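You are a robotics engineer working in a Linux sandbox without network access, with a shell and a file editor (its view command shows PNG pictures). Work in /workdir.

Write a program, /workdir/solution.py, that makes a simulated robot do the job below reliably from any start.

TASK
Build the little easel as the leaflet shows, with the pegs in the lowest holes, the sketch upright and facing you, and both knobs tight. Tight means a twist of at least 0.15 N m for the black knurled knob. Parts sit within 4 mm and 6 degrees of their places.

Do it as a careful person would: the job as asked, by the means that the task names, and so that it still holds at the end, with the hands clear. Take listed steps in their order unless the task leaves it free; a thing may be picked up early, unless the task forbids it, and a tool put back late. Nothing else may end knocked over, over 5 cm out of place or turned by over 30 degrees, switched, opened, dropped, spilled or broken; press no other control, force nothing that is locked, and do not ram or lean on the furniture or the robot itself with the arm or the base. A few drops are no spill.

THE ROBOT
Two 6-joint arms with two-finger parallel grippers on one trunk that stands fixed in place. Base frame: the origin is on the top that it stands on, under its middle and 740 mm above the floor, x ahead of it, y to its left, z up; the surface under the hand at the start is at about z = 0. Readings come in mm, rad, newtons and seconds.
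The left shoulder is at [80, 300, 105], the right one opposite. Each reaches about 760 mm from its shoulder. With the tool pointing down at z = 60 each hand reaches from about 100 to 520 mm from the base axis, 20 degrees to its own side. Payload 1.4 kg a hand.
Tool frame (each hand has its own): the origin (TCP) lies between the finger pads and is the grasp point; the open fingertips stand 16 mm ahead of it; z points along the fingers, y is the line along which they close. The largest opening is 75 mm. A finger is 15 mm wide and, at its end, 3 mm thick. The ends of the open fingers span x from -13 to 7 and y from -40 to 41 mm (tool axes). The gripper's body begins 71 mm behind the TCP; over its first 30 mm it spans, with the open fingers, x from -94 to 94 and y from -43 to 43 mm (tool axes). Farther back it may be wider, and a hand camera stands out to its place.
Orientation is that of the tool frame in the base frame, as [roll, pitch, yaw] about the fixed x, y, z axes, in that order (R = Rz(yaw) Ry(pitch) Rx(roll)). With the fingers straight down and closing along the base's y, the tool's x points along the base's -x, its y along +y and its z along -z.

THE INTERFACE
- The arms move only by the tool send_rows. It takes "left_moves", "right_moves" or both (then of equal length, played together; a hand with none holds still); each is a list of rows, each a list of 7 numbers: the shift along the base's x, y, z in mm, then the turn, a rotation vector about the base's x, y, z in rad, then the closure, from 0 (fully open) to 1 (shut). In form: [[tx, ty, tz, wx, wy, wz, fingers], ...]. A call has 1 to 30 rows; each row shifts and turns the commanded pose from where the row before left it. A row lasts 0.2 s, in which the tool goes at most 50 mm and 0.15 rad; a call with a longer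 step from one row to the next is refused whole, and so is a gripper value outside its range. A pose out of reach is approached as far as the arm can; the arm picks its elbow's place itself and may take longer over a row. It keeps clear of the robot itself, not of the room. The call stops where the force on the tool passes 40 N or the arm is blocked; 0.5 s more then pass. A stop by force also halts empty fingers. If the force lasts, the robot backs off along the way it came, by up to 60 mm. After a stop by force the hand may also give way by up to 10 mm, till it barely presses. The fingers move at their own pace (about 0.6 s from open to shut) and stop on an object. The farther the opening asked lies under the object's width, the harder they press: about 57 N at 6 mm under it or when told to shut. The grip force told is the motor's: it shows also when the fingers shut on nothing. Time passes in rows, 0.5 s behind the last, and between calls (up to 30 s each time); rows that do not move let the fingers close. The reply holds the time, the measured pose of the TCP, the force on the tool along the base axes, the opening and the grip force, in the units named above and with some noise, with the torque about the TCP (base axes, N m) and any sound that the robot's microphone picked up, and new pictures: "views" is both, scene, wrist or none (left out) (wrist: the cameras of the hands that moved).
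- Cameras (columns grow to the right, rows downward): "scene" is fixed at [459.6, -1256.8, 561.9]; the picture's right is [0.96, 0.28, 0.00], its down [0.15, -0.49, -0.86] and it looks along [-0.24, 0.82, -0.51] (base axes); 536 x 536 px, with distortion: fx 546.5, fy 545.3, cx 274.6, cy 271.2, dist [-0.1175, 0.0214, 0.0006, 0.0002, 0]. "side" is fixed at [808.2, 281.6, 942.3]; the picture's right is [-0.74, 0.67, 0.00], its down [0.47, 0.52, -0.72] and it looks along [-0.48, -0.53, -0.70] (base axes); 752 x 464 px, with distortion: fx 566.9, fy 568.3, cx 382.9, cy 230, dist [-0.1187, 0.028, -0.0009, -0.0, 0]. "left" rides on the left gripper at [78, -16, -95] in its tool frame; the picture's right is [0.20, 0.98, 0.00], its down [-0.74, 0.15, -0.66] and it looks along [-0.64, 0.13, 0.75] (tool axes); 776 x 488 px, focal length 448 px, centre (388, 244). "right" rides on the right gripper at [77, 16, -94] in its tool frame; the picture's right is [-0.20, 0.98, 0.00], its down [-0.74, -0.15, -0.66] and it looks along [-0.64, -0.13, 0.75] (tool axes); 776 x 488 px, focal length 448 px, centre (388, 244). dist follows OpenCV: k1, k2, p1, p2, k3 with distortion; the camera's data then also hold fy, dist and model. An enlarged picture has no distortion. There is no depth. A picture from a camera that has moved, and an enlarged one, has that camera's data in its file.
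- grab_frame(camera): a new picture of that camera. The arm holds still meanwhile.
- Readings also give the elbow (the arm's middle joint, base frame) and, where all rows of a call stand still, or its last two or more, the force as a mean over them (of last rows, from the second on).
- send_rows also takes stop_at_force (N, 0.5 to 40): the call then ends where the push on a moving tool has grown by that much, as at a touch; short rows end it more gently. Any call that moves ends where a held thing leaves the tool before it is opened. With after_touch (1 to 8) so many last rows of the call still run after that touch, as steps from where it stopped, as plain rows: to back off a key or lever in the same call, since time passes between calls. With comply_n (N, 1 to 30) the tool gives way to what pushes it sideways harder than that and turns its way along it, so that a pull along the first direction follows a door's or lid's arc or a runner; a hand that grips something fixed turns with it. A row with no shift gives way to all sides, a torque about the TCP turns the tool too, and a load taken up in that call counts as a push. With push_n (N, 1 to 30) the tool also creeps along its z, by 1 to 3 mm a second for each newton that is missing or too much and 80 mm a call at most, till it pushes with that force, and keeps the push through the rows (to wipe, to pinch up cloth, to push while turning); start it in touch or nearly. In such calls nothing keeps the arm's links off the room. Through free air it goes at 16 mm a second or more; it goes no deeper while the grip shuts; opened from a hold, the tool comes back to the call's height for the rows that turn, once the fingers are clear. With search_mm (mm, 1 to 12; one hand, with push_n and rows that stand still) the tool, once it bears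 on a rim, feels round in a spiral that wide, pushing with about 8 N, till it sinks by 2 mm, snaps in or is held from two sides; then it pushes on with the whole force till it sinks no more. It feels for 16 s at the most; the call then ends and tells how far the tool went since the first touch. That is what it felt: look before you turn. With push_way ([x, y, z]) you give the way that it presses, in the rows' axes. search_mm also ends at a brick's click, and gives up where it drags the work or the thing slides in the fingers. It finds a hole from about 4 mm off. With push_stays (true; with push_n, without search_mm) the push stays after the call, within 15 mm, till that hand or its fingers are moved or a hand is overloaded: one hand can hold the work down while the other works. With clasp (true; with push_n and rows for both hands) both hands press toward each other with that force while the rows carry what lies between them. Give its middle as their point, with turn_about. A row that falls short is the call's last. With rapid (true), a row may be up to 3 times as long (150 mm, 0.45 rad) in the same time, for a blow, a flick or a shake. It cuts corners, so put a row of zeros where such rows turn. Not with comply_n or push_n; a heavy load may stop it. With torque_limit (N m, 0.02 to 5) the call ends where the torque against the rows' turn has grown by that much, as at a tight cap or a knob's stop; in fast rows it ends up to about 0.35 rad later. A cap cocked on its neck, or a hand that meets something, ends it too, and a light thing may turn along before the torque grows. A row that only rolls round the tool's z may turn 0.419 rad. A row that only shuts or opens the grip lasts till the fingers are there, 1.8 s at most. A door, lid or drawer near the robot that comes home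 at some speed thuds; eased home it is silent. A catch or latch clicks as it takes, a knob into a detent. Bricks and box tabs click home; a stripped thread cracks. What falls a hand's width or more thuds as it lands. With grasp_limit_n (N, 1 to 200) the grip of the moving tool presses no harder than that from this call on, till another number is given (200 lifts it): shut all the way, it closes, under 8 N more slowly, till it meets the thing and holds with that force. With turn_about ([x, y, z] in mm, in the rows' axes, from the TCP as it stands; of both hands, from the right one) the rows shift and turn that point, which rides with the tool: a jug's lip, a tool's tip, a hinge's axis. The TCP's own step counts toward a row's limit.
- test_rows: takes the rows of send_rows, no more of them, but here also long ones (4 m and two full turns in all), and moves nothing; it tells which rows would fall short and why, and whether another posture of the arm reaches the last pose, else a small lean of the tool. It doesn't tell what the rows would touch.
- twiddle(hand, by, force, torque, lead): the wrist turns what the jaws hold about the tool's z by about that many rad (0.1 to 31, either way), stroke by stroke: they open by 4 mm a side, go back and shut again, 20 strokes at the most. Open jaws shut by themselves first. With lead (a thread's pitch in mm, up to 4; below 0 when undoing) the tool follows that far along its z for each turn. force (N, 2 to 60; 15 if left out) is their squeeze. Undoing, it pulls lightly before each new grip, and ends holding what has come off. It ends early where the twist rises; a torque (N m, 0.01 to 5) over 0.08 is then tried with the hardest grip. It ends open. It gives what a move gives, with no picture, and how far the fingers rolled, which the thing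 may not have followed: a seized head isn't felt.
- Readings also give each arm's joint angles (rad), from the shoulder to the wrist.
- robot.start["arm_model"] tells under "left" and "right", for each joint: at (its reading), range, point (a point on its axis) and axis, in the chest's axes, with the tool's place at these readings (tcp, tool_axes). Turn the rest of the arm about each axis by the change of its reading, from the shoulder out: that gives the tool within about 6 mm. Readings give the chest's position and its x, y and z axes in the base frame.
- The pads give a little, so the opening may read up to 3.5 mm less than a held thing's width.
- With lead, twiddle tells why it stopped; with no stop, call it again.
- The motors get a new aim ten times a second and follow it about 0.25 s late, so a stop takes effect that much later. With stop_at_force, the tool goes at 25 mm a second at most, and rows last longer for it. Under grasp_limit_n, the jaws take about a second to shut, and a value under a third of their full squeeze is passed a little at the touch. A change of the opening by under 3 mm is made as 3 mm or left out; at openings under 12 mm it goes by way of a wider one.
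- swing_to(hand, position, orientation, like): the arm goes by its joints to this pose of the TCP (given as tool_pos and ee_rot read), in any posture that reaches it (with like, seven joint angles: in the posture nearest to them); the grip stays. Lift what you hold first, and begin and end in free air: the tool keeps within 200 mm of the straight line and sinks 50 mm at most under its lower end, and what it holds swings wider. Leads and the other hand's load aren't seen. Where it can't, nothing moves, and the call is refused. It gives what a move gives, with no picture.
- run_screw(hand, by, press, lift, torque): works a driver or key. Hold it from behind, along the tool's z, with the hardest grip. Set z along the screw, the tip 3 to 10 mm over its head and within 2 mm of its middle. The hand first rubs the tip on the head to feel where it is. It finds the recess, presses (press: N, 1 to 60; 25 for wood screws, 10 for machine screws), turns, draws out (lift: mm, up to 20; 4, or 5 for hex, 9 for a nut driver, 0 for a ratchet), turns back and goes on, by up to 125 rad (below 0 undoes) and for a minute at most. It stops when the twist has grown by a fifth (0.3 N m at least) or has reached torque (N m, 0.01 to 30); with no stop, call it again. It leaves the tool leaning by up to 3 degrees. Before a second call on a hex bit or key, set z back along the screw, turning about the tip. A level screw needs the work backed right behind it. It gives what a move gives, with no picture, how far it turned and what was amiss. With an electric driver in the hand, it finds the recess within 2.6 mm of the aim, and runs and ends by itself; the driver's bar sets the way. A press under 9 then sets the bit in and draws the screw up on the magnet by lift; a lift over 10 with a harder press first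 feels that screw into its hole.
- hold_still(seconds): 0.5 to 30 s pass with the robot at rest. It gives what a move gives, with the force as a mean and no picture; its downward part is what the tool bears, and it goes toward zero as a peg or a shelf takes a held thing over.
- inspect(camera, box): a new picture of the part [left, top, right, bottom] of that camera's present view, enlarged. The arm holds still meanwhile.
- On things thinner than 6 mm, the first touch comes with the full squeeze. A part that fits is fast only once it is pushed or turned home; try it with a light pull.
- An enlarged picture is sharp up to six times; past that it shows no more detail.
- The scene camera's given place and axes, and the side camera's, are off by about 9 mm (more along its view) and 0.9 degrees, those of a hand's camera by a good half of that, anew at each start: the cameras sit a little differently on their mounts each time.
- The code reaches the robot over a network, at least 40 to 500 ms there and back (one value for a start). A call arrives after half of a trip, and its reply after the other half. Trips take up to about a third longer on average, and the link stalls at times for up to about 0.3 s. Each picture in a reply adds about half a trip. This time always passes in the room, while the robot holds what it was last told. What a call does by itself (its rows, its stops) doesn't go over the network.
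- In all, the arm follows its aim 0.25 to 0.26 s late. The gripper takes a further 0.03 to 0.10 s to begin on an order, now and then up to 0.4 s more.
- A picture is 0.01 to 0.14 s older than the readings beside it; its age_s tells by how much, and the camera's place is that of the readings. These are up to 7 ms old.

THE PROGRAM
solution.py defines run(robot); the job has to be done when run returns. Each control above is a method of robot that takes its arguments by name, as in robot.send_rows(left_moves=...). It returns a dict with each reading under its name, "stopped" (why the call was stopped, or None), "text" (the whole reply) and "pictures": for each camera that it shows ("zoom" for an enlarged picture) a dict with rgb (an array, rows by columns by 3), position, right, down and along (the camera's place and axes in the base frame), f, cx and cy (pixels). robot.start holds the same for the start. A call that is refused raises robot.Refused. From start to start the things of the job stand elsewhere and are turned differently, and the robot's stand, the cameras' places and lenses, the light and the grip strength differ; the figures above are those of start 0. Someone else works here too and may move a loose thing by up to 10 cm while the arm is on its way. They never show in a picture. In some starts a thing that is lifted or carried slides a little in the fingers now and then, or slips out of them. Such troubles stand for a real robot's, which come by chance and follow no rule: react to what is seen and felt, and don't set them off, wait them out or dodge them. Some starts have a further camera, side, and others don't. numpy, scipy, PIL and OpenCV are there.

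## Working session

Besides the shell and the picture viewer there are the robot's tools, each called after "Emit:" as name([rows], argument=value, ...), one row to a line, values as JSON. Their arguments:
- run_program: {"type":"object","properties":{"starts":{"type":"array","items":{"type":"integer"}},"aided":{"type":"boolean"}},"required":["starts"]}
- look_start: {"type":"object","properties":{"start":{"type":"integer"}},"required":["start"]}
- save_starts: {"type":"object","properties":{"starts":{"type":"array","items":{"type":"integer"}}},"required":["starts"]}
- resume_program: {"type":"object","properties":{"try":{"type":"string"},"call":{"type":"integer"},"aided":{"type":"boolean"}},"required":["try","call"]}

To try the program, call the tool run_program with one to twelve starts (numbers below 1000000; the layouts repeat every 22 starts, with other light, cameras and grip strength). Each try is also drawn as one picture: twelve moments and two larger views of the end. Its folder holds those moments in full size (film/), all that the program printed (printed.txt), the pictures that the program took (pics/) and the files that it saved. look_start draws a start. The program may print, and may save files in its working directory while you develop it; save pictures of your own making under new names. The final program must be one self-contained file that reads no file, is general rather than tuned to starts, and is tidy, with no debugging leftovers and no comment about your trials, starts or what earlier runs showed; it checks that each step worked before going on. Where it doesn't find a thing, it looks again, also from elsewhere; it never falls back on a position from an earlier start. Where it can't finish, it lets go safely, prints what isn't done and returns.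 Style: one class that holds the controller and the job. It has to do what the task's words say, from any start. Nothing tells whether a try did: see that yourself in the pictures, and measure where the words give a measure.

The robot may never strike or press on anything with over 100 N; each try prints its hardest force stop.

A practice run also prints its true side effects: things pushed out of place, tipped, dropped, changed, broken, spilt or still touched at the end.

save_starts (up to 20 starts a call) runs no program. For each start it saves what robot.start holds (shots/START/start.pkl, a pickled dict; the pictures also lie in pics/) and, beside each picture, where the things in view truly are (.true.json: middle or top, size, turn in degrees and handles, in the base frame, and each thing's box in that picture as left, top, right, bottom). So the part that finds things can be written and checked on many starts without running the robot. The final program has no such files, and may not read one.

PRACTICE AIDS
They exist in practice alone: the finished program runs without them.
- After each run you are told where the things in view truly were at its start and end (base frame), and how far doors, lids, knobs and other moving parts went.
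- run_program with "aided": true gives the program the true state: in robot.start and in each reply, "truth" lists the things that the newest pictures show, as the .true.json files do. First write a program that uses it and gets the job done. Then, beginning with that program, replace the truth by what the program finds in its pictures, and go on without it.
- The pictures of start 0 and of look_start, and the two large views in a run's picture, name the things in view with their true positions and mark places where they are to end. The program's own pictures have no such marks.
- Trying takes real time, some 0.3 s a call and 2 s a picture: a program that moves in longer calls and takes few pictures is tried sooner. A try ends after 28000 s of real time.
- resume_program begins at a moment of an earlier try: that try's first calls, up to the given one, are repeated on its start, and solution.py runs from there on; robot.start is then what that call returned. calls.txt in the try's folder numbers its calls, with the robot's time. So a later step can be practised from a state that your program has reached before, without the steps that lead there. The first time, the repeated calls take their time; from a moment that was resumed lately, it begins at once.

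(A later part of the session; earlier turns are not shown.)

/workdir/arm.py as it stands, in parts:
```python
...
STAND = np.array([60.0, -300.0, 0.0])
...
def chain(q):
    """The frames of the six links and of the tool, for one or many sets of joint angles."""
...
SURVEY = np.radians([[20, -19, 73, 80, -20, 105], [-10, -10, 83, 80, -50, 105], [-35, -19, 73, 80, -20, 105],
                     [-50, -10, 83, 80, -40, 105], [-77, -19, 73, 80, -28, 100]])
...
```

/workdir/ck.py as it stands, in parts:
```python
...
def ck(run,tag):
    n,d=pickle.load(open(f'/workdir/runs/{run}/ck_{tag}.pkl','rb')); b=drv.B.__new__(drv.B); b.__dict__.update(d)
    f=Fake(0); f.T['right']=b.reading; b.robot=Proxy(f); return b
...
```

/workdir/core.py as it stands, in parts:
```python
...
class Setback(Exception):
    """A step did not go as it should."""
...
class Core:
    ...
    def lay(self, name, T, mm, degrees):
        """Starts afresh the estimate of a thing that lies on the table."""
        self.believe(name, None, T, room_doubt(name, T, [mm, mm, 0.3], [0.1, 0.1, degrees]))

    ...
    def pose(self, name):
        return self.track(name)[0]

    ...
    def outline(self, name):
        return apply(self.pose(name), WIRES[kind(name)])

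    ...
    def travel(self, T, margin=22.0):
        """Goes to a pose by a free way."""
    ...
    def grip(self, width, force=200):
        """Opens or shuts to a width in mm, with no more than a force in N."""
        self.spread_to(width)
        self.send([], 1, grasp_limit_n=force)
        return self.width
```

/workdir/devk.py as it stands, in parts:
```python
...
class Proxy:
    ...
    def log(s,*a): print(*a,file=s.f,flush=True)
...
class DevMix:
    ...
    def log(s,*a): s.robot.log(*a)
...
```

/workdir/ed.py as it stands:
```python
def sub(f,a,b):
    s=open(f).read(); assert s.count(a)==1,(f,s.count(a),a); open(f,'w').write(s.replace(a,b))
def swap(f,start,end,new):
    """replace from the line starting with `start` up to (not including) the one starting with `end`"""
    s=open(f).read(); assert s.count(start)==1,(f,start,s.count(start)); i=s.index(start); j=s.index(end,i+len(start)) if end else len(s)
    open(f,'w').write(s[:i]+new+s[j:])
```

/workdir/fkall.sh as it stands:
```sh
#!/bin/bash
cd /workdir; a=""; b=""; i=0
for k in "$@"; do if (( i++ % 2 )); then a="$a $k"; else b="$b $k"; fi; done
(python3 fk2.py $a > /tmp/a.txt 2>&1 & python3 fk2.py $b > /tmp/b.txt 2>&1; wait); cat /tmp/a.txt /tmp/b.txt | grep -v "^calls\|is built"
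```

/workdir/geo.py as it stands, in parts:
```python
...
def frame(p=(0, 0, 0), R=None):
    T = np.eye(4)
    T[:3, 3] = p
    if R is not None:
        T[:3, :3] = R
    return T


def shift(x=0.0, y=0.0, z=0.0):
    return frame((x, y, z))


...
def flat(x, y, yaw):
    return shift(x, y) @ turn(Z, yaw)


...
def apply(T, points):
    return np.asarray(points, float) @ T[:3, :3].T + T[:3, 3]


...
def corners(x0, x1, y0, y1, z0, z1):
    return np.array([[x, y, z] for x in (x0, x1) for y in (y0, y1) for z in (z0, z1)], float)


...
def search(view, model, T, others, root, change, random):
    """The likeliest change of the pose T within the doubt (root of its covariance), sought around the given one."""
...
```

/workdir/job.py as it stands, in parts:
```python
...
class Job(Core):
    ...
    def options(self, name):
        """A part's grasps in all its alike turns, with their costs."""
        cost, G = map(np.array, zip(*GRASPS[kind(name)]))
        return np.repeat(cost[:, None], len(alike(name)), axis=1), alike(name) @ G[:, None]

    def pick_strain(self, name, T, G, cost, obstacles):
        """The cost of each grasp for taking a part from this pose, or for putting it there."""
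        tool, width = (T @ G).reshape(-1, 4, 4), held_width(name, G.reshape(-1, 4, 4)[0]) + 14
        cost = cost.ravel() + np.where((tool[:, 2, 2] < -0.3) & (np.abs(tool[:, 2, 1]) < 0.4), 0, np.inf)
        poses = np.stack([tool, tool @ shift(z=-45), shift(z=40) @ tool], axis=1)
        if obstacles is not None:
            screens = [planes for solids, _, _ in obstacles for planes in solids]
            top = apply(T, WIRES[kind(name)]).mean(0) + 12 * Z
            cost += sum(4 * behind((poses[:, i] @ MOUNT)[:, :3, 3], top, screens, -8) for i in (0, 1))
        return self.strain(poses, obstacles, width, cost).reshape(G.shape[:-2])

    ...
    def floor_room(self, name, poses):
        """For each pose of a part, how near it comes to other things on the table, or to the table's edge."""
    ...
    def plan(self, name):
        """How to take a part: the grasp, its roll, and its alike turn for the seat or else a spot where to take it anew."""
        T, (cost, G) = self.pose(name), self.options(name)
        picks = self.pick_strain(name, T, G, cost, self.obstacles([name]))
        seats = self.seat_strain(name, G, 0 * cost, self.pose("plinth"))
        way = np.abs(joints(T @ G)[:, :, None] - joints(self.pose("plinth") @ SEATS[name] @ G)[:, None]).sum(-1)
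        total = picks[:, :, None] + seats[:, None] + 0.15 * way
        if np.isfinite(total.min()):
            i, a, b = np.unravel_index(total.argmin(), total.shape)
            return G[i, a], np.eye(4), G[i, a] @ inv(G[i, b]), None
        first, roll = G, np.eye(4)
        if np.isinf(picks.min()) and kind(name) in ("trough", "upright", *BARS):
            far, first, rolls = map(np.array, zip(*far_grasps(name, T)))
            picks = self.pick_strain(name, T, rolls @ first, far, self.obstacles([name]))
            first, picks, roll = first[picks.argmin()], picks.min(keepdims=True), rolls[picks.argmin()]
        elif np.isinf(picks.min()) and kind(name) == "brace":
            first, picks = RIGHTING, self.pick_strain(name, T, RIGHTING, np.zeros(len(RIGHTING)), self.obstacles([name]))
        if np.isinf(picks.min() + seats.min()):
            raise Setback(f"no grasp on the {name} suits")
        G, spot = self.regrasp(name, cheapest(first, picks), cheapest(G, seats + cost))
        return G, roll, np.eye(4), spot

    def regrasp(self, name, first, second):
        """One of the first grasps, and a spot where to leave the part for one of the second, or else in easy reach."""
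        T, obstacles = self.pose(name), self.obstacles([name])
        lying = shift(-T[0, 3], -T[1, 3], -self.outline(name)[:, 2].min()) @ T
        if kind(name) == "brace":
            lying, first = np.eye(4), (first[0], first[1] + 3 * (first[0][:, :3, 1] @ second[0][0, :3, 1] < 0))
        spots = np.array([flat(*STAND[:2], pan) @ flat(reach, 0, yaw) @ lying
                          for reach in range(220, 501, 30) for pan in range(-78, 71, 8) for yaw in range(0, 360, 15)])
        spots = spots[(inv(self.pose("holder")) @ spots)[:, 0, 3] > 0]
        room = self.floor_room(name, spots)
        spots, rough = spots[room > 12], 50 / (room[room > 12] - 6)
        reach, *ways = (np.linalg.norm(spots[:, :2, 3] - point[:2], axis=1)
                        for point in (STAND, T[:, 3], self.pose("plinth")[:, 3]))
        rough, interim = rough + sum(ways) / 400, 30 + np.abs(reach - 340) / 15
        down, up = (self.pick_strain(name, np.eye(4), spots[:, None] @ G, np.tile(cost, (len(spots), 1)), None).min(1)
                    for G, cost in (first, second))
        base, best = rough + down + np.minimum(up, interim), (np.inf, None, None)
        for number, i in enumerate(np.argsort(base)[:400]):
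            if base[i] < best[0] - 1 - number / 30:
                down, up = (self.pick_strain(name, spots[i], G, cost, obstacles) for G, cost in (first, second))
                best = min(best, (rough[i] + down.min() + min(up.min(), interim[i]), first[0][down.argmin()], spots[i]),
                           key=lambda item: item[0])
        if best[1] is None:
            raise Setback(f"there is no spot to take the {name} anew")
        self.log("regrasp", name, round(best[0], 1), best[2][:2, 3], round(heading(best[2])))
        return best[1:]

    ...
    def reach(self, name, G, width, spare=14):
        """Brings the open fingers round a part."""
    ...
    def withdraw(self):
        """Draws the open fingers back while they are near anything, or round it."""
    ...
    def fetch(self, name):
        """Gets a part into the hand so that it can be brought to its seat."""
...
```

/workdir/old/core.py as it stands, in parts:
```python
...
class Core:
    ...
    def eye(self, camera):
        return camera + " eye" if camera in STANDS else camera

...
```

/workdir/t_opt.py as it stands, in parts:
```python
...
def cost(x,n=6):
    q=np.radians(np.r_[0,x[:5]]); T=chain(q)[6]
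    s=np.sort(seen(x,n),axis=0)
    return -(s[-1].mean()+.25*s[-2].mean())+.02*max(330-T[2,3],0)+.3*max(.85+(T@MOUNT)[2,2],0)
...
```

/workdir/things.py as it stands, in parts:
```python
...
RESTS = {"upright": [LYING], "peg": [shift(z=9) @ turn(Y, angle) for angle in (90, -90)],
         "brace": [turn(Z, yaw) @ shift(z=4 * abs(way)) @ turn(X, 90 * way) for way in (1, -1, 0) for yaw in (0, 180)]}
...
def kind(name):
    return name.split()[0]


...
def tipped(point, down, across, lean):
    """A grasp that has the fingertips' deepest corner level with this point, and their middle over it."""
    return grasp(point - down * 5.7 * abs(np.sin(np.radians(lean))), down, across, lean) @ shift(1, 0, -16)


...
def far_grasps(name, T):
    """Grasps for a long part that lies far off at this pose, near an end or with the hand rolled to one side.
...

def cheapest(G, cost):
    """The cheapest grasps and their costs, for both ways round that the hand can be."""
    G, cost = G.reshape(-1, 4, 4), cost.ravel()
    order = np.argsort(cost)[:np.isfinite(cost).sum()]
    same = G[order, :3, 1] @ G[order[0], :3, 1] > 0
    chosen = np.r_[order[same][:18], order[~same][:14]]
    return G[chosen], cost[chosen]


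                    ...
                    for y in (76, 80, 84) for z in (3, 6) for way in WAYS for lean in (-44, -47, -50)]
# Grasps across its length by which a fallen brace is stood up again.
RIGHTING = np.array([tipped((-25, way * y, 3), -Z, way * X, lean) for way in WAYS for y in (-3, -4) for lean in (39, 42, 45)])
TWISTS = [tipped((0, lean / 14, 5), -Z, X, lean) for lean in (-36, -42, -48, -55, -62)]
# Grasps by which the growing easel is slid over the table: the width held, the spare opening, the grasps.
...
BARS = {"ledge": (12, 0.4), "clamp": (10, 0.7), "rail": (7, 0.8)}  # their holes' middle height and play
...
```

```bash
cd /workdir && cat t_4.py t_top.py ck.py; ls runs | tail -12; ls runs/031_start100 | head -40
```

```text
import sys,os
src=open('fk2.py').read().replace("DevMix.save=lambda s,t:s.log('CK',t,s.robot._r.rows,s.robot._r.pics,'%.0f'%(time.time()-s.robot.t0))","")
exec(src)
from ck import *
def load(p):
    n,d=pickle.load(open(p,'rb')); b=drv.B.__new__(drv.B); b.__dict__.update(d); f=Fake(0); f.T['right']=b.reading; b.robot=Proxy(f); return b
def top(b,extra=()):
    im=np.full((800,800,3),255,np.uint8); px=lambda P:np.c_[(300-P[:,1])*.7,(900-P[:,0])*.7].astype(np.int32)
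    for n in PARTS:
        cv2.polylines(im,[cv2.convexHull(px(b.outline(n)))],True,(0,0,0)); cv2.putText(im,n[:4],tuple(map(int,px(b.outline(n)).mean(0))),0,.4,(0,0,200))
    H=b.pose('holder'); cv2.polylines(im,[px(apply(H,np.array([[320,-1500,0],[320,900,0],[-425,900,0],[-425,-1500,0]])))],True,(200,0,0))
    for r in (5,280,390,465): cv2.circle(im,tuple(map(int,px(STAND[None])[0])),int(r*.7),(0,180,0))
    for T,c in extra: cv2.polylines(im,[cv2.convexHull(px(apply(T,WIRES['plinth'])))],True,c)
    cv2.imwrite('/workdir/m.png',im)
if __name__=='__main__':
    b=load('/tmp/fk/4/ck_brace2.pkl'); now=b.pose('plinth'); front=-108; names=ORDER[5:]
    goals=np.array([(*(flat(*STAND[:2],pan)@shift(reach))[:2,3],pan+front+more,reach,pan) for reach in range(280,391,15) for pan in range(-32,60,4) for more in (-6,0,6)])
    poses=np.array([flat(*g[:3]) for g in goals]); room=b.floor_room('plinth',poses); o=np.argsort(-room)[:8]
    for i in o: print(goals[i],room[i],min(c for _,_,c in b.holds(poses[i])),[round(b.seat_strain(n,b.options(n)[1],b.options(n)[0],poses[i]).min(),1) for n in names])
    print(STAND); top(b,[(poses[o[0]],(255,0,255))])
import sys; args=sys.argv[1:]; sys.argv=sys.argv[:1]
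from fake import *
import drv
from job import *
os.chdir('/tmp/fk')
def ck(run,tag):
    n,d=pickle.load(open(f'/workdir/runs/{run}/ck_{tag}.pkl','rb')); b=drv.B.__new__(drv.B); b.__dict__.update(d)
    f=Fake(0); f.T['right']=b.reading; b.robot=Proxy(f); return b
def raw(run):
    out={}
    with open(f'/workdir/runs/{run}/raw.pkl','rb') as f:
        while f.peek(1): r=pickle.load(f); out[r[0]]=r[1:]
    return out
def reading(r): return frame(r['right_tool_pos'],Rotation.from_euler('xyz',r['right_ee_rot']).as_matrix())
def nearest(b,q,skip,width):
    out=[]
    F=chain(q)
    for n in PARTS:
        if n in skip or b.rides(n,'hand'): continue
        sol=moved(SHAPES[kind(n)]['solids'],b.pose(n))
        for i,(link,side,_,pts) in enumerate(ARM):
            P=apply(F[link],pts+Y*side*width/2); d=min((s[:,:3]@P.T-s[:,3:]).max(0).min() for s in sol); out.append((round(d,1),n,i))
    return sorted(out)[:4]
028_start46
028_start55
028_start59
029_start66
029_start68
029_start77
029_start81
030_start4
031_start100
031_start48
031_start61
031_start73
calls.txt
ck_brace1.pkl
ck_brace2.pkl
ck_cal.pkl
ck_clamp.pkl
ck_face2.pkl
ck_knob1.pkl
ck_knob2.pkl
ck_ledge.pkl
ck_peg1.pkl
ck_peg2.pkl
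ck_rail.pkl
ck_sketch.pkl
ck_survey.pkl
ck_tight1.pkl
ck_tight2.pkl
ck_trough.pkl
ck_upright1.pkl
ck_upright2.pkl
film
film.png
log.txt
obs
ov
pics
printed.txt
raw.pkl
solution.py
```

```bash
cd /workdir && export OMP_NUM_THREADS=1 && cat > t_drop.py <<'E'
from ck import *
import job
J=job.Job
J.study=lambda s,view,names:{n:1 for n in names}; J.orient=lambda s,v:None; J.shut=lambda s,name,w:s.grip(w)
def fix(b):
    st=b.robot.start; b.idle=frame(st["left_tool_pos"], Rotation.from_euler("xyz", st["left_ee_rot"]).as_matrix())
    b.stuck=[]; b.unseen=False; b.__dict__.setdefault('settled',set()); b.robot._r.r['right_gripper_width']=b.width; return b
rng=np.random.default_rng(int(args[1]) if len(args)>1 else 0)
name,tag={'b':('brace 1','upright2'),'p':('peg 1','brace2'),'u':('upright 2','upright1'),'k':('knob 2','rail')}[args[0]]
for run in ('031_start100','031_start73','031_start61'):
  for i in range(3):
    b=fix(ck(run,tag))
    rests=RESTS.get(kind(name),[np.eye(4)])
    while True:
        T=flat(*(b.pose('plinth')[:2,3]+rng.normal(size=2)*150),rng.uniform(0,360))@rests[rng.integers(len(rests))]
        if b.floor_room(name,T[None])[0]>12 and 180<np.linalg.norm(T[:2,3]-STAND[:2])<520: break
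    b.lay(name,T,1,1); t=time.time()
    try:
        b.withdraw(); b.travel(chain(SURVEY[1])[6],35)
        G,roll,turned,spot=b.plan(name)
        tool=T@G
        print(run,name,T[:3,3].round(),'reach',np.linalg.norm(T[:2,3]-STAND[:2]).round(),'zaxis',T[2,:3].round(1),'tool z',tool[:3,2].round(2),'tip z',apply(tool,corners(-7,4.5,-9,9,16,16))[:,2].min().round(1),'spot',None if spot is None else (spot[:3,3].round(),(spot@G)[:3,2].round(2),apply(spot@G,corners(-7,4.5,-9,9,16,16))[:,2].min().round(1)),end=' ')
        b.fetch(name); print('fetched %.0f s'%(time.time()-t))
    except Setback as e: print(run,name,T[:3,3].round(),np.linalg.norm(T[:2,3]-STAND[:2]).round(),T[2,:3].round(1),'SETBACK',e,'%.0f s'%(time.time()-t))
E
(python3 t_drop.py b > /tmp/a.txt 2>&1 & python3 t_drop.py p > /tmp/b.txt 2>&1; wait); cat /tmp/a.txt /tmp/b.txt
```

```text
031_start100 brace 1 [ 388. -650.    0.] reach 480.0 zaxis [0. 0. 1.] tool z [ 0.73  0.16 -0.67] tip z 20.1 spot None fetched 1 s
031_start100 brace 1 [ 396. -413.    4.] 355.0 [ 0. -1.  0.] SETBACK no grasp on the brace 1 suits 0 s
031_start100 brace 1 [ 317. -477.    4.] 312.0 [0. 1. 0.] SETBACK no grasp on the brace 1 suits 0 s
031_start73 brace 1 [ 209. -137.    4.] 221.0 [0. 1. 0.] SETBACK no grasp on the brace 1 suits 1 s
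031_start73 brace 1 [ 200. -442.    4.] 199.0 [0. 1. 0.] SETBACK no grasp on the brace 1 suits 1 s
031_start73 brace 1 [ 376. -393.    0.] reach 330.0 zaxis [0. 0. 1.] tool z [ 0.7  -0.26 -0.67] tip z 20.1 spot None fetched 1 s
031_start61 brace 1 [ 456. -360.    4.] 401.0 [ 0. -1.  0.] SETBACK no grasp on the brace 1 suits 0 s
031_start61 brace 1 [ 446. -327.    4.] 387.0 [0. 1. 0.] SETBACK no grasp on the brace 1 suits 0 s
031_start61 brace 1 [ 411. -401.    4.] 365.0 [ 0. -1.  0.] SETBACK there is no spot to take the brace 1 anew 12 s
031_start100 peg 1 [ 444. -145.    9.] reach 414.0 zaxis [1. 0. 0.] tool z [ 0.46  0.08 -0.88] tip z 2.0 spot (array([ 328., -509.,    9.]), array([ 0.46, -0.1 , -0.88]), np.float64(2.1)) 031_start100 peg 1 [ 444. -145.    9.] 414.0 [1. 0. 0.] SETBACK the peg 1 cannot be taken as its seat needs 22 s
031_start100 peg 1 [ 436. -400.    9.] 389.0 [-1.  0.  0.] SETBACK no grasp on the peg 1 suits 0 s
031_start100 peg 1 [ 481. -495.    9.] reach 464.0 zaxis [1. 0. 0.] tool z [ 0.28  0.38 -0.88] tip z 1.8 spot None fetched 1 s
031_start73 peg 1 [ 335. -408.    9.] 295.0 [-1.  0.  0.] SETBACK no grasp on the peg 1 suits 0 s
031_start73 peg 1 [ 209. -138.    9.] 220.0 [-1.  0.  0.] SETBACK no grasp on the peg 1 suits 0 s
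031_start73 peg 1 [ 376. -393.    9.] 330.0 [1. 0. 0.] SETBACK no grasp on the peg 1 suits 0 s
031_start61 peg 1 [ 397. -496.    9.] 390.0 [-1.  0.  0.] SETBACK no grasp on the peg 1 suits 0 s
031_start61 peg 1 [ 375. -495.    9.] reach 371.0 zaxis [1. 0. 0.] tool z [ 0.49 -0.59 -0.64] tip z 1.9 spot (array([ 354., -470.,    9.]), array([ 0.76, -0.07, -0.64]), np.float64(2.0)) 031_start61 peg 1 [ 375. -495.    9.] 371.0 [1. 0. 0.] SETBACK the peg 1 cannot be taken as its seat needs 22 s
031_start61 peg 1 [327. -65.   9.] 355.0 [1. 0. 0.] SETBACK no grasp on the peg 1 suits 0 s
```

```bash
cd /workdir && for r in runs/*/; do if grep -q "slipped out\|left the\|has left\|leaves" $r/log.txt 2>/dev/null; then echo "== $r"; grep -n -B6 -A3 "has slipped out" $r/log.txt | grep -v "  see " | cut -c1-260 | head -30; fi; done 2>/dev/null | head -120
```

```text
== runs/031_start61/
== runs/031_start73/
```

```bash
cd /workdir && grep -h "TEXT" runs/0{29,31}_*/log.txt | sed 's/[0-9.]\+/N/g' | sort | uniq -c | sort -rn | head -20
```

```text
    551    TEXT hardest press of base, trunk or arm so far: N N | stops so far: N
     26    TEXT stops so far: N, the hardest at N N
     20    TEXT stopped in row N (right hand): the torque grew by the amount asked; the commanded pose is now the measured one
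      5    TEXT hardest press of base, trunk or arm so far: N N | stops so far: N | stopped in row N (right hand): the torque grew by the amount asked; the commanded pose is now the measured one
      4    TEXT right hand out of reach, approached as far as the arm can: row N (row N: joint N at its end (N is at the shoulder); short by N mm and N rad)
      3    TEXT right hand out of reach, approached as far as the arm can: row N (row N: the arm would meet the other arm; short by N mm and N rad) | hardest press of base, trunk or arm so far: N N | stops so far: N
      2    TEXT the right forearm leant on something, up to N N
      2    TEXT stopped in row N (right hand): the held thing left the tool; the commanded pose is now the measured one
      2    TEXT right hand out of reach, approached as far as the arm can: row N (row N: joint N at its end (N is at the shoulder); short by N mm and N rad) | hardest press of base, trunk or arm so far: N N | stops so far: N
      1    TEXT the right forearm leant on something, up to N N | stops so far: N, the hardest at N N | stopped in row N (right hand): the force on the tool passed its limit at N N (the readings are from after the stop); the commanded pose is now the measured one
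      1    TEXT the right forearm leant on something, up to N N | stops so far: N, the hardest at N N
      1    TEXT the right forearm leant on something, up to N N | hardest press of base, trunk or arm so far: N N | stops so far: N | stopped in row N (right hand): the arm was blocked (forearm on something outside); the commanded pose is now the measured one
      1    TEXT the right forearm leant on something, up to N N | hardest press of base, trunk or arm so far: N N | stops so far: N
      1    TEXT stops so far: N, the hardest at N N | stopped in row N (right hand): the force on the tool passed its limit at N N (the readings are from after the stop); the commanded pose is now the measured one
```

```bash
cd /workdir && for r in runs/*/; do if grep -q "held thing left" $r/log.txt 2>/dev/null; then echo "== $r"; grep -v "  see \|orient" $r/log.txt | grep -B7 -A12 "held thing left" | cut -c1-230 | head -34; fi; done 2>/dev/null | head -150
```

```text
== runs/031_start61/
#410 grab_frame {'camera': 'right'}
#411 t773 r 4r [ 18.    4.7 -26.3] [ 1.8 -0.9 -0.5] c0.13  -> [207.6 106.1  42.4] F [-0.5  2.4  1.8] T [ 0.03  0.12 -0.02] w 64.6 g 0.0 
#412 grab_frame {'camera': 'right'}
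#413 t775 r 5r [ 17.5  -2.7 -19.8] [-1.4 -0.   0.5] c0.13  -> [225.1 103.4  23.1] F [-0.5 -1.1  3. ] T [-0.01  0.09 -0.04] w 64.6 g 0.0 
#414 t776 r 1r [0. 0. 0.] [0. 0. 0.] c1.00 {'grasp_limit_n': 200} -> [225.  103.7  22.9] F [-1.  -7.7  2.5] T [0.17 0.21 0.07] w 50.5 g 56.0 
#415 t778 r 6r [-0.  -0.2 40.1] [ 0. -0. -0.] c1.00  -> [225.  103.1  57.3] F [-0.3  0.4 -4.9] T [ 0.06  0.02 -0.03] w 50.5 g 56.0 
ways [ 0.43 20.44  0.48   inf]
#416 t780 r 24r [  81.5 -361.7  225.9] [ 6.   5.  -8.7] c1.00  -> [273.1  82.5 115.3] F [ 0.6  0.4 -3.4] T [ 0.1  -0.1  -0.07] w 0.0 g 37.7 stopped in row 5 (right hand): the held thing left the tool; the commanded pose is now the
   TEXT stopped in row 5 (right hand): the held thing left the tool; the commanded pose is now the measured one
SAY setback: the arm did not get there: stopped in row 5 (right hand): the held thing left the tool; the commanded pose is now the measured one ['secure', 'secure', 'mount_part', 'insert', 'travel']
RECOVER
#417 t781 r 1r [0. 0. 0.] [0. 0. 0.] c1.00  -> [272.9  82.5 114.9] F [ 0.2 -0.3 -0.6] T [-0.03  0.01  0.01] w 0.0 g 37.3 
#418 t782 r 1r [0. 0. 0.] [0. 0. 0.] c0.89 {'grasp_limit_n': 200} -> [272.9  82.6 115.1] F [-1.3 -3.8 -2.7] T [ 0.02 -0.03  0.02] w 7.9 g 0.2 
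#419 t787 r 18r [ 75.7 -24.6  60.2] [ 53.7  59.2 -45.7] c0.89  -> [348.7  57.  171.4] F [-0.5  0.5 -2.1] T [-0.1  -0.02 -0.01] w 7.9 g 0.0 
#420 grab_frame {'camera': 'right'}
   glance ledge [328. 100.] -90.50765441047632 0.75 0.98
   glance ledge [284. 104.] -90.50765441047632 0.57 0.98
   glance ledge [372.  96.] 83.49234558952368 0.55 0.97
   body ledge 1.0 66
   ways [0.57 1.  ] 0.98
#421 t796 r 29r [  42.8 -364.   -41.9] [ 34.9   4.8 -30.4] c0.89  -> [ 389.8 -306.9  130.8] F [ 3.9 -4.7 -0.9] T [-0.07  0.04  0.05] w 7.9 g 0.1 
#422 grab_frame {'camera': 'right'}
== runs/031_start73/
#512 t810 r 4r [ 10.5   8.  -33.8] [ 0.4 -1.8  0.5] c0.17  -> [ 297.2 -509.1   44.3] F [-0.5 -0.7  2.2] T [-0.05  0.08  0.03] w 62.4 g 0.0 
#513 grab_frame {'camera': 'right'}
#514 t812 r 5r [ 10.4  10.9 -19.1] [ 0.6  0.5 -0.4] c0.17  -> [ 308.3 -499.9   25.4] F [-0.6 -0.1  1.5] T [-0.05  0.09  0.01] w 62.4 g 0.1 
#515 t814 r 2r [-0.8  1.  -0.9] [0.2 0.  0. ] c0.17  -> [ 307.9 -498.3   23.7] F [ 1.6 -2.8  2.3] T [-0.08  0.05  0.02] w 62.4 g 0.0 
#516 t815 r 1r [0. 0. 0.] [0. 0. 0.] c1.00 {'grasp_limit_n': 200} -> [ 308.2 -498.1   23.7] F [-0.1 -1.7  1.8] T [0.   0.04 0.05] w 47.4 g 53.7 
#517 t817 r 6r [-0.1  0.2 40.2] [-0. -0.  0.] c1.00  -> [ 308.  -498.1   60.8] F [ 0.3  0.2 -2.2] T [-0.1  0.   0. ] w 48.4 g 0.1 
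ways [ 0.42 20.42  0.42 20.42]
#518 t818 r 22r [ 76.7 271.  221.7] [  1.3   6.4 -43.8] c1.00  -> [ 309.6 -498.2   63.9] F [-1.4  1.1 -0.8] T [ 0.   -0.01  0.01] w 0.0 g 36.1 stopped in row 1 (right hand): the held thing left the tool; the commanded pose is now 
   TEXT stopped in row 1 (right hand): the held thing left the tool; the commanded pose is now the measured one
SAY setback: the arm did not get there: stopped in row 1 (right hand): the held thing left the tool; the commanded pose is now the measured one ['secure', 'secure', 'mount_part', 'insert', 'travel']
RECOVER
#519 t819 r 1r [0. 0. 0.] [0. 0. 0.] c1.00  -> [ 309.6 -498.2   63.9] F [-0.6  1.9 -0.7] T [-0.02  0.01 -0.04] w 0.0 g 36.7 
#520 t820 r 1r [0. 0. 0.] [0. 0. 0.] c0.89 {'grasp_limit_n': 200} -> [ 309.5 -498.4   63.9] F [-0.5 -0.6  0.1] T [-0.02  0.    0.06] w 8.0 g 0.0 
#521 t827 r 30r [-17.6  26.6 119.6] [  67.2   44.7 -132.5] c0.89  -> [ 292.6 -470.9  182.4] F [ 0.4  0.6 -3.4] T [-0.07 -0.11  0.02] w 8.0 g 0.1 
#522 t829 r 9r [  1.3 -20.   18.5] [ 15.2   5.3 -27.7] c0.89  -> [ 294.4 -491.1  201.9] F [ 0.3 -1.9 -1.3] T [-0.04 -0.11  0.03] w 8.0 g 0.0 
#523 grab_frame {'camera': 'right'}
   glance clamp [ 312. -496.] -48.17728381681083 0.73 0.79
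   glance clamp [ 284. -520.] -48.17728381681083 0.56 0.69
   glance clamp [ 352. -460.] -48.17728381681083 0.49 0.74
   body clamp 1.0 46
   ways [0.79 0.97] 0.79
   body clamp 0.84 38
```

```bash
cd /workdir && export OMP_NUM_THREADS=1 && cp job.py /tmp/job_before_fallen.py && python3 - <<'E'
from ed import sub,swap
swap('things.py','# Grasps across its length by which a fallen brace','TWISTS = ','''# Grasps by which a fallen part is turned on the table, and by which a fallen brace is stood up again.
TURNING = {name: np.array([tipped(np.array(point) + deep * side * down, side * down, way * across, lean)
                           for side in WAYS for way in WAYS for lean in (0, -15, -30, 15)])
           for name, point, deep, down, across in (("peg", (0, 0, 42), 6, X, Y), ("brace", (-25, 0, 7), 1.5, Y, X))}
RIGHTING = np.array([tipped((-25, -3 * way, 6.5), -Z, way * X, lean) for way in WAYS for lean in (37, 38.5, 40)])
''')
sub('things.py','''def cheapest(G, cost):''','''def from_above(tool):
    """For poses of the tool, no cost where it can take a thing off the table, and else inf."""
    return np.where((tool[..., 2, 2] < -0.3) & (np.abs(tool[..., 2, 1]) < 0.4), 0, np.inf)


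def cheapest(G, cost):''')
sub('job.py','''        cost = cost.ravel() + np.where((tool[:, 2, 2] < -0.3) & (np.abs(tool[:, 2, 1]) < 0.4), 0, np.inf)
''','''        cost = cost.ravel() + from_above(tool)
''')
swap('job.py','        first, roll = G, np.eye(4)\n','        spots = np.array([flat(*STAND[:2], pan) @ flat(reach, 0, yaw)','''        first, second, roll = G, G, np.eye(4)
        lying = shift(-T[0, 3], -T[1, 3], -self.outline(name)[:, 2].min()) @ T
        seats = cost + np.minimum(seats, seats.min(1, keepdims=True) + 3)
        if kind(name) == "brace":
            if np.isinf(picks.min()):
                first, picks = RIGHTING, self.pick_strain(name, T, RIGHTING, np.zeros(len(RIGHTING)), obstacles)
            if np.isinf(picks.min()):
                second, seats = RIGHTING, np.zeros(len(RIGHTING))
            else:
                lying = np.eye(4)
        if np.isinf(picks.min()) and kind(name) in TURNING:
            first = TURNING[kind(name)]
            picks = self.pick_strain(name, T, first, np.zeros(len(first)), obstacles)
        elif np.isinf(picks.min()) and kind(name) in ("trough", "upright", *BARS):
            far, first, rolls = map(np.array, zip(*far_grasps(name, T)))
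            picks = self.pick_strain(name, T, rolls @ first, far, obstacles)
            first, picks, roll = first[picks.argmin()], picks.min(keepdims=True), rolls[picks.argmin()]
        seats = seats + from_above(lying @ second)
        if np.isinf(picks.min() + seats.min()):
            raise Setback(f"no grasp on the {name} suits")
        G, spot = self.regrasp(name, lying, cheapest(first, picks), cheapest(second, seats))
        return G, roll, np.eye(4), spot

    def regrasp(self, name, lying, first, second):
        """One of the first grasps, and a spot where to leave the part lying for one of the second, or else in easy reach."""
        T, obstacles = self.pose(name), self.obstacles([name])
        if kind(name) == "brace":
            first = first[0], first[1] + 3 * (first[0][:, :3, 1] @ second[0][0, :3, 1] < 0)
''')
sub('job.py','''        T, (cost, G) = self.pose(name), self.options(name)
        picks = self.pick_strain(name, T, G, cost, self.obstacles([name]))
''','''        T, (cost, G), obstacles = self.pose(name), self.options(name), self.obstacles([name])
        picks = self.pick_strain(name, T, G, cost, obstacles)
''')
E
(python3 t_drop.py b > /tmp/a.txt 2>&1 & python3 t_drop.py p > /tmp/b.txt 2>&1; wait); cat /tmp/a.txt /tmp/b.txt
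```

```text
031_start100 brace 1 [ 388. -650.    0.] reach 480.0 zaxis [0. 0. 1.] tool z [ 0.73  0.16 -0.67] tip z 20.1 spot None fetched 1 s
031_start100 brace 1 [ 396. -413.    4.] reach 355.0 zaxis [ 0. -1.  0.] tool z [ 0.03  0.26 -0.97] tip z 2.6 spot (array([ 431., -450.,    4.]), array([ 0.25,  0.07, -0.97]), np.float64(2.6)) fetched 20 s
031_start100 brace 1 [ 317. -477.    4.] reach 312.0 zaxis [0. 1. 0.] tool z [ 0. -0. -1.] tip z 2.5 spot (array([ 255., -501.,    4.]), array([-0., -0., -1.]), np.float64(2.5)) fetched 23 s
031_start73 brace 1 [ 209. -137.    4.] reach 221.0 zaxis [0. 1. 0.] tool z [-0.17  0.19 -0.97] tip z 2.6 spot (array([ 246., -133.,    4.]), array([ 0.03,  0.26, -0.97]), np.float64(2.6)) fetched 20 s
031_start73 brace 1 [ 200. -442.    4.] reach 199.0 zaxis [0. 1. 0.] tool z [-0. -0. -1.] tip z 2.5 spot (array([ 320., -405.,    4.]), array([-0., -0., -1.]), np.float64(2.5)) fetched 22 s
031_start73 brace 1 [ 376. -393.    0.] reach 330.0 zaxis [0. 0. 1.] tool z [ 0.7  -0.26 -0.67] tip z 20.1 spot None fetched 1 s
031_start61 brace 1 [ 456. -360.    4.] reach 401.0 zaxis [ 0. -1.  0.] tool z [-0.03  0.26 -0.97] tip z 2.6 spot (array([ 264., -382.,    4.]), array([ 0.23,  0.12, -0.97]), np.float64(2.6)) fetched 23 s
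031_start61 brace 1 [ 446. -327.    4.] 387.0 [0. 1. 0.] SETBACK no grasp on the brace 1 suits 0 s
031_start61 brace 1 [ 411. -401.    4.] reach 365.0 zaxis [ 0. -1.  0.] tool z [ 0.09  0.24 -0.97] tip z 2.6 spot (array([ 264., -382.,    4.]), array([ 0.22,  0.14, -0.97]), np.float64(2.6)) fetched 22 s
031_start100 peg 1 [ 444. -145.    9.] reach 414.0 zaxis [1. 0. 0.] tool z [ 0.46  0.08 -0.88] tip z 2.0 spot (array([ 420., -125.,    9.]), array([ 0.28, -0.38, -0.88]), np.float64(2.1)) fetched 16 s
031_start100 peg 1 [ 436. -400.    9.] reach 389.0 zaxis [-1.  0.  0.] tool z [ 0.2  -0.17 -0.97] tip z 3.1 spot (array([ 406., -500.,    9.]), array([-0.17, -0.2 , -0.97]), np.float64(3.2)) fetched 16 s
031_start100 peg 1 [ 481. -495.    9.] reach 464.0 zaxis [1. 0. 0.] tool z [ 0.28  0.38 -0.88] tip z 1.8 spot None fetched 1 s
031_start73 peg 1 [ 335. -408.    9.] reach 295.0 zaxis [-1.  0.  0.] tool z [ 0.42  0.27 -0.87] tip z 3.1 spot (array([ 347., -416.,    9.]), array([-0.17, -0.47, -0.87]), np.float64(3.2)) fetched 13 s
031_start73 peg 1 [ 209. -138.    9.] reach 220.0 zaxis [-1.  0.  0.] tool z [ 0.19  0.17 -0.97] tip z 3.1 spot (array([ 242., -177.,    9.]), array([-0.18,  0.18, -0.97]), np.float64(3.2)) fetched 15 s
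031_start73 peg 1 [ 376. -393.    9.] reach 330.0 zaxis [1. 0. 0.] tool z [ 0. -0. -1.] tip z 3.0 spot (array([ 477., -404.,    9.]), array([-0., -0., -1.]), np.float64(3.1)) fetched 15 s
031_start61 peg 1 [ 397. -496.    9.] reach 390.0 zaxis [-1.  0.  0.] tool z [ 0.24  0.09 -0.97] tip z 3.1 spot (array([ 251., -410.,    9.]), array([-0.16, -0.2 , -0.97]), np.float64(3.2)) fetched 16 s
031_start61 peg 1 [ 375. -495.    9.] reach 371.0 zaxis [1. 0. 0.] tool z [ 0.49 -0.59 -0.64] tip z 1.9 spot (array([ 251., -410.,    9.]), array([ 0.32, -0.7 , -0.64]), np.float64(2.0)) fetched 18 s
031_start61 peg 1 [327. -65.   9.] reach 355.0 zaxis [1. 0. 0.] tool z [ 0.  0. -1.] tip z 3.0 spot (array([380., -12.,   9.]), array([ 0., -0., -1.]), np.float64(3.1)) fetched 15 s
```

```bash
cd /workdir && export OMP_NUM_THREADS=1 && (./fkall.sh 0 6 > /tmp/fk06.txt 2>&1 &) ; grep -n "STEP brace 1" -A40 runs/031_start100/log.txt | grep "grab\|inspect" | head -5; grep -n "STEP peg 1" -A140 runs/031_start100/log.txt | grep "grab\|inspect" | head -20; sed -n '/^def tints/,/^def fit/p' geo.py | head -70
```

```text
1028-#188 grab_frame {'camera': 'right'}
1046-#190 grab_frame {'camera': 'right'}
1054-#195 grab_frame {'camera': 'right'}
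1318-#276 inspect {'camera': 'scene', 'box': [78, 138, 393, 453]}
1337-#277 inspect {'camera': 'side', 'box': [207, 139, 581, 369]}
1358-#280 grab_frame {'camera': 'right'}
1377-#282 grab_frame {'camera': 'right'}
1391-#292 grab_frame {'camera': 'right'}
1397-#294 grab_frame {'camera': 'right'}
1415-#296 grab_frame {'camera': 'right'}
1428-#306 grab_frame {'camera': 'right'}
1433-#308 grab_frame {'camera': 'right'}
1451-#310 grab_frame {'camera': 'right'}
def tints(rgb):
    """Each pixel's warmth, its lightness, and its warmth if overexposure hides some of it.

    All are counted from the table's, which is the bluest thing in view."""
    logs = np.log(cv2.GaussianBlur(rgb.astype(np.float32), (0, 0), 1.0) + 6)
    tint = np.dstack([logs[..., 0] - logs[..., 2], logs.mean(2)])
    lit = tint[::3, ::3][rgb[::3, ::3].max(2) > 25]
    tint -= np.median(lit[lit[:, 0] < np.percentile(lit[:, 0], 5) + 0.12], axis=0)
    return np.dstack([tint, tint[..., 0] + 0.25 * (rgb[..., 0] >= 248)])


def likeness(tint, bounds, leeway=0.0):
    """From -1 to 1, how well each tint keeps within the bounds, widened by a leeway."""
    warmth, lightness, most = np.moveaxis(tint[..., :3], 2, 0)
    return np.min([(most - bounds[0] * (1 - leeway)) / 0.06, (bounds[1] * (1 + leeway) - warmth) / 0.06,
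                   (lightness - bounds[2] + leeway) / 0.15, (bounds[3] + leeway - lightness) / 0.15], axis=0).clip(-1, 1)


def footprints(inside, around, places, outline, headings, cell):
    """How well a convex outline fits at these cells of two maps, at its best heading, and that heading."""
    sides, reach = hull(outline), int(np.linalg.norm(outline, axis=1).max() / cell) + 5
    spots = np.random.default_rng(0).uniform(-reach * cell, reach * cell, (6000, 2))
    beyond = (spots @ sides[:, :2].T - sides[:, 2]).max(1)
    probes = spots[(beyond < -2) & (beyond > -40)][:70], spots[(beyond > 3) & (beyond < 12)][:110]
    maps, stride = [np.pad(values, reach).ravel() for values in (inside, around)], [inside.shape[1] + 2 * reach, 1]
    index = (places + reach) @ stride
    scores = [sum(values[index[:, None] + np.round(points @ turn(Z, -degrees)[:2, :2] / cell).astype(int) @ stride].mean(1) / 2
                  for values, points in zip(maps, probes)) for degrees in headings]
    return np.max(scores, axis=0), headings[np.argmax(scores, axis=0)]
```

```bash
cd /workdir && python3 - <<'E'
import cv2,numpy as np,glob
fs=['runs/031_start100/obs/0188_right.png','runs/031_start100/obs/0280_right.png']
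import re
for r in ('031_start73','031_start61'):
    t=open(f'runs/{r}/log.txt').read(); t=t[t.index('STEP brace 1'):]; n=int(re.search(r"#(\d+) grab_frame \{'camera': 'right'",t).group(1)); fs.append(f'runs/{r}/obs/{n:04d}_right.png')
ims=[cv2.imread(f) for f in fs]
cv2.imwrite('m.png',np.vstack([np.hstack(ims[:2]),np.hstack(ims[2:])]))
E
```

```text
(no output)
```

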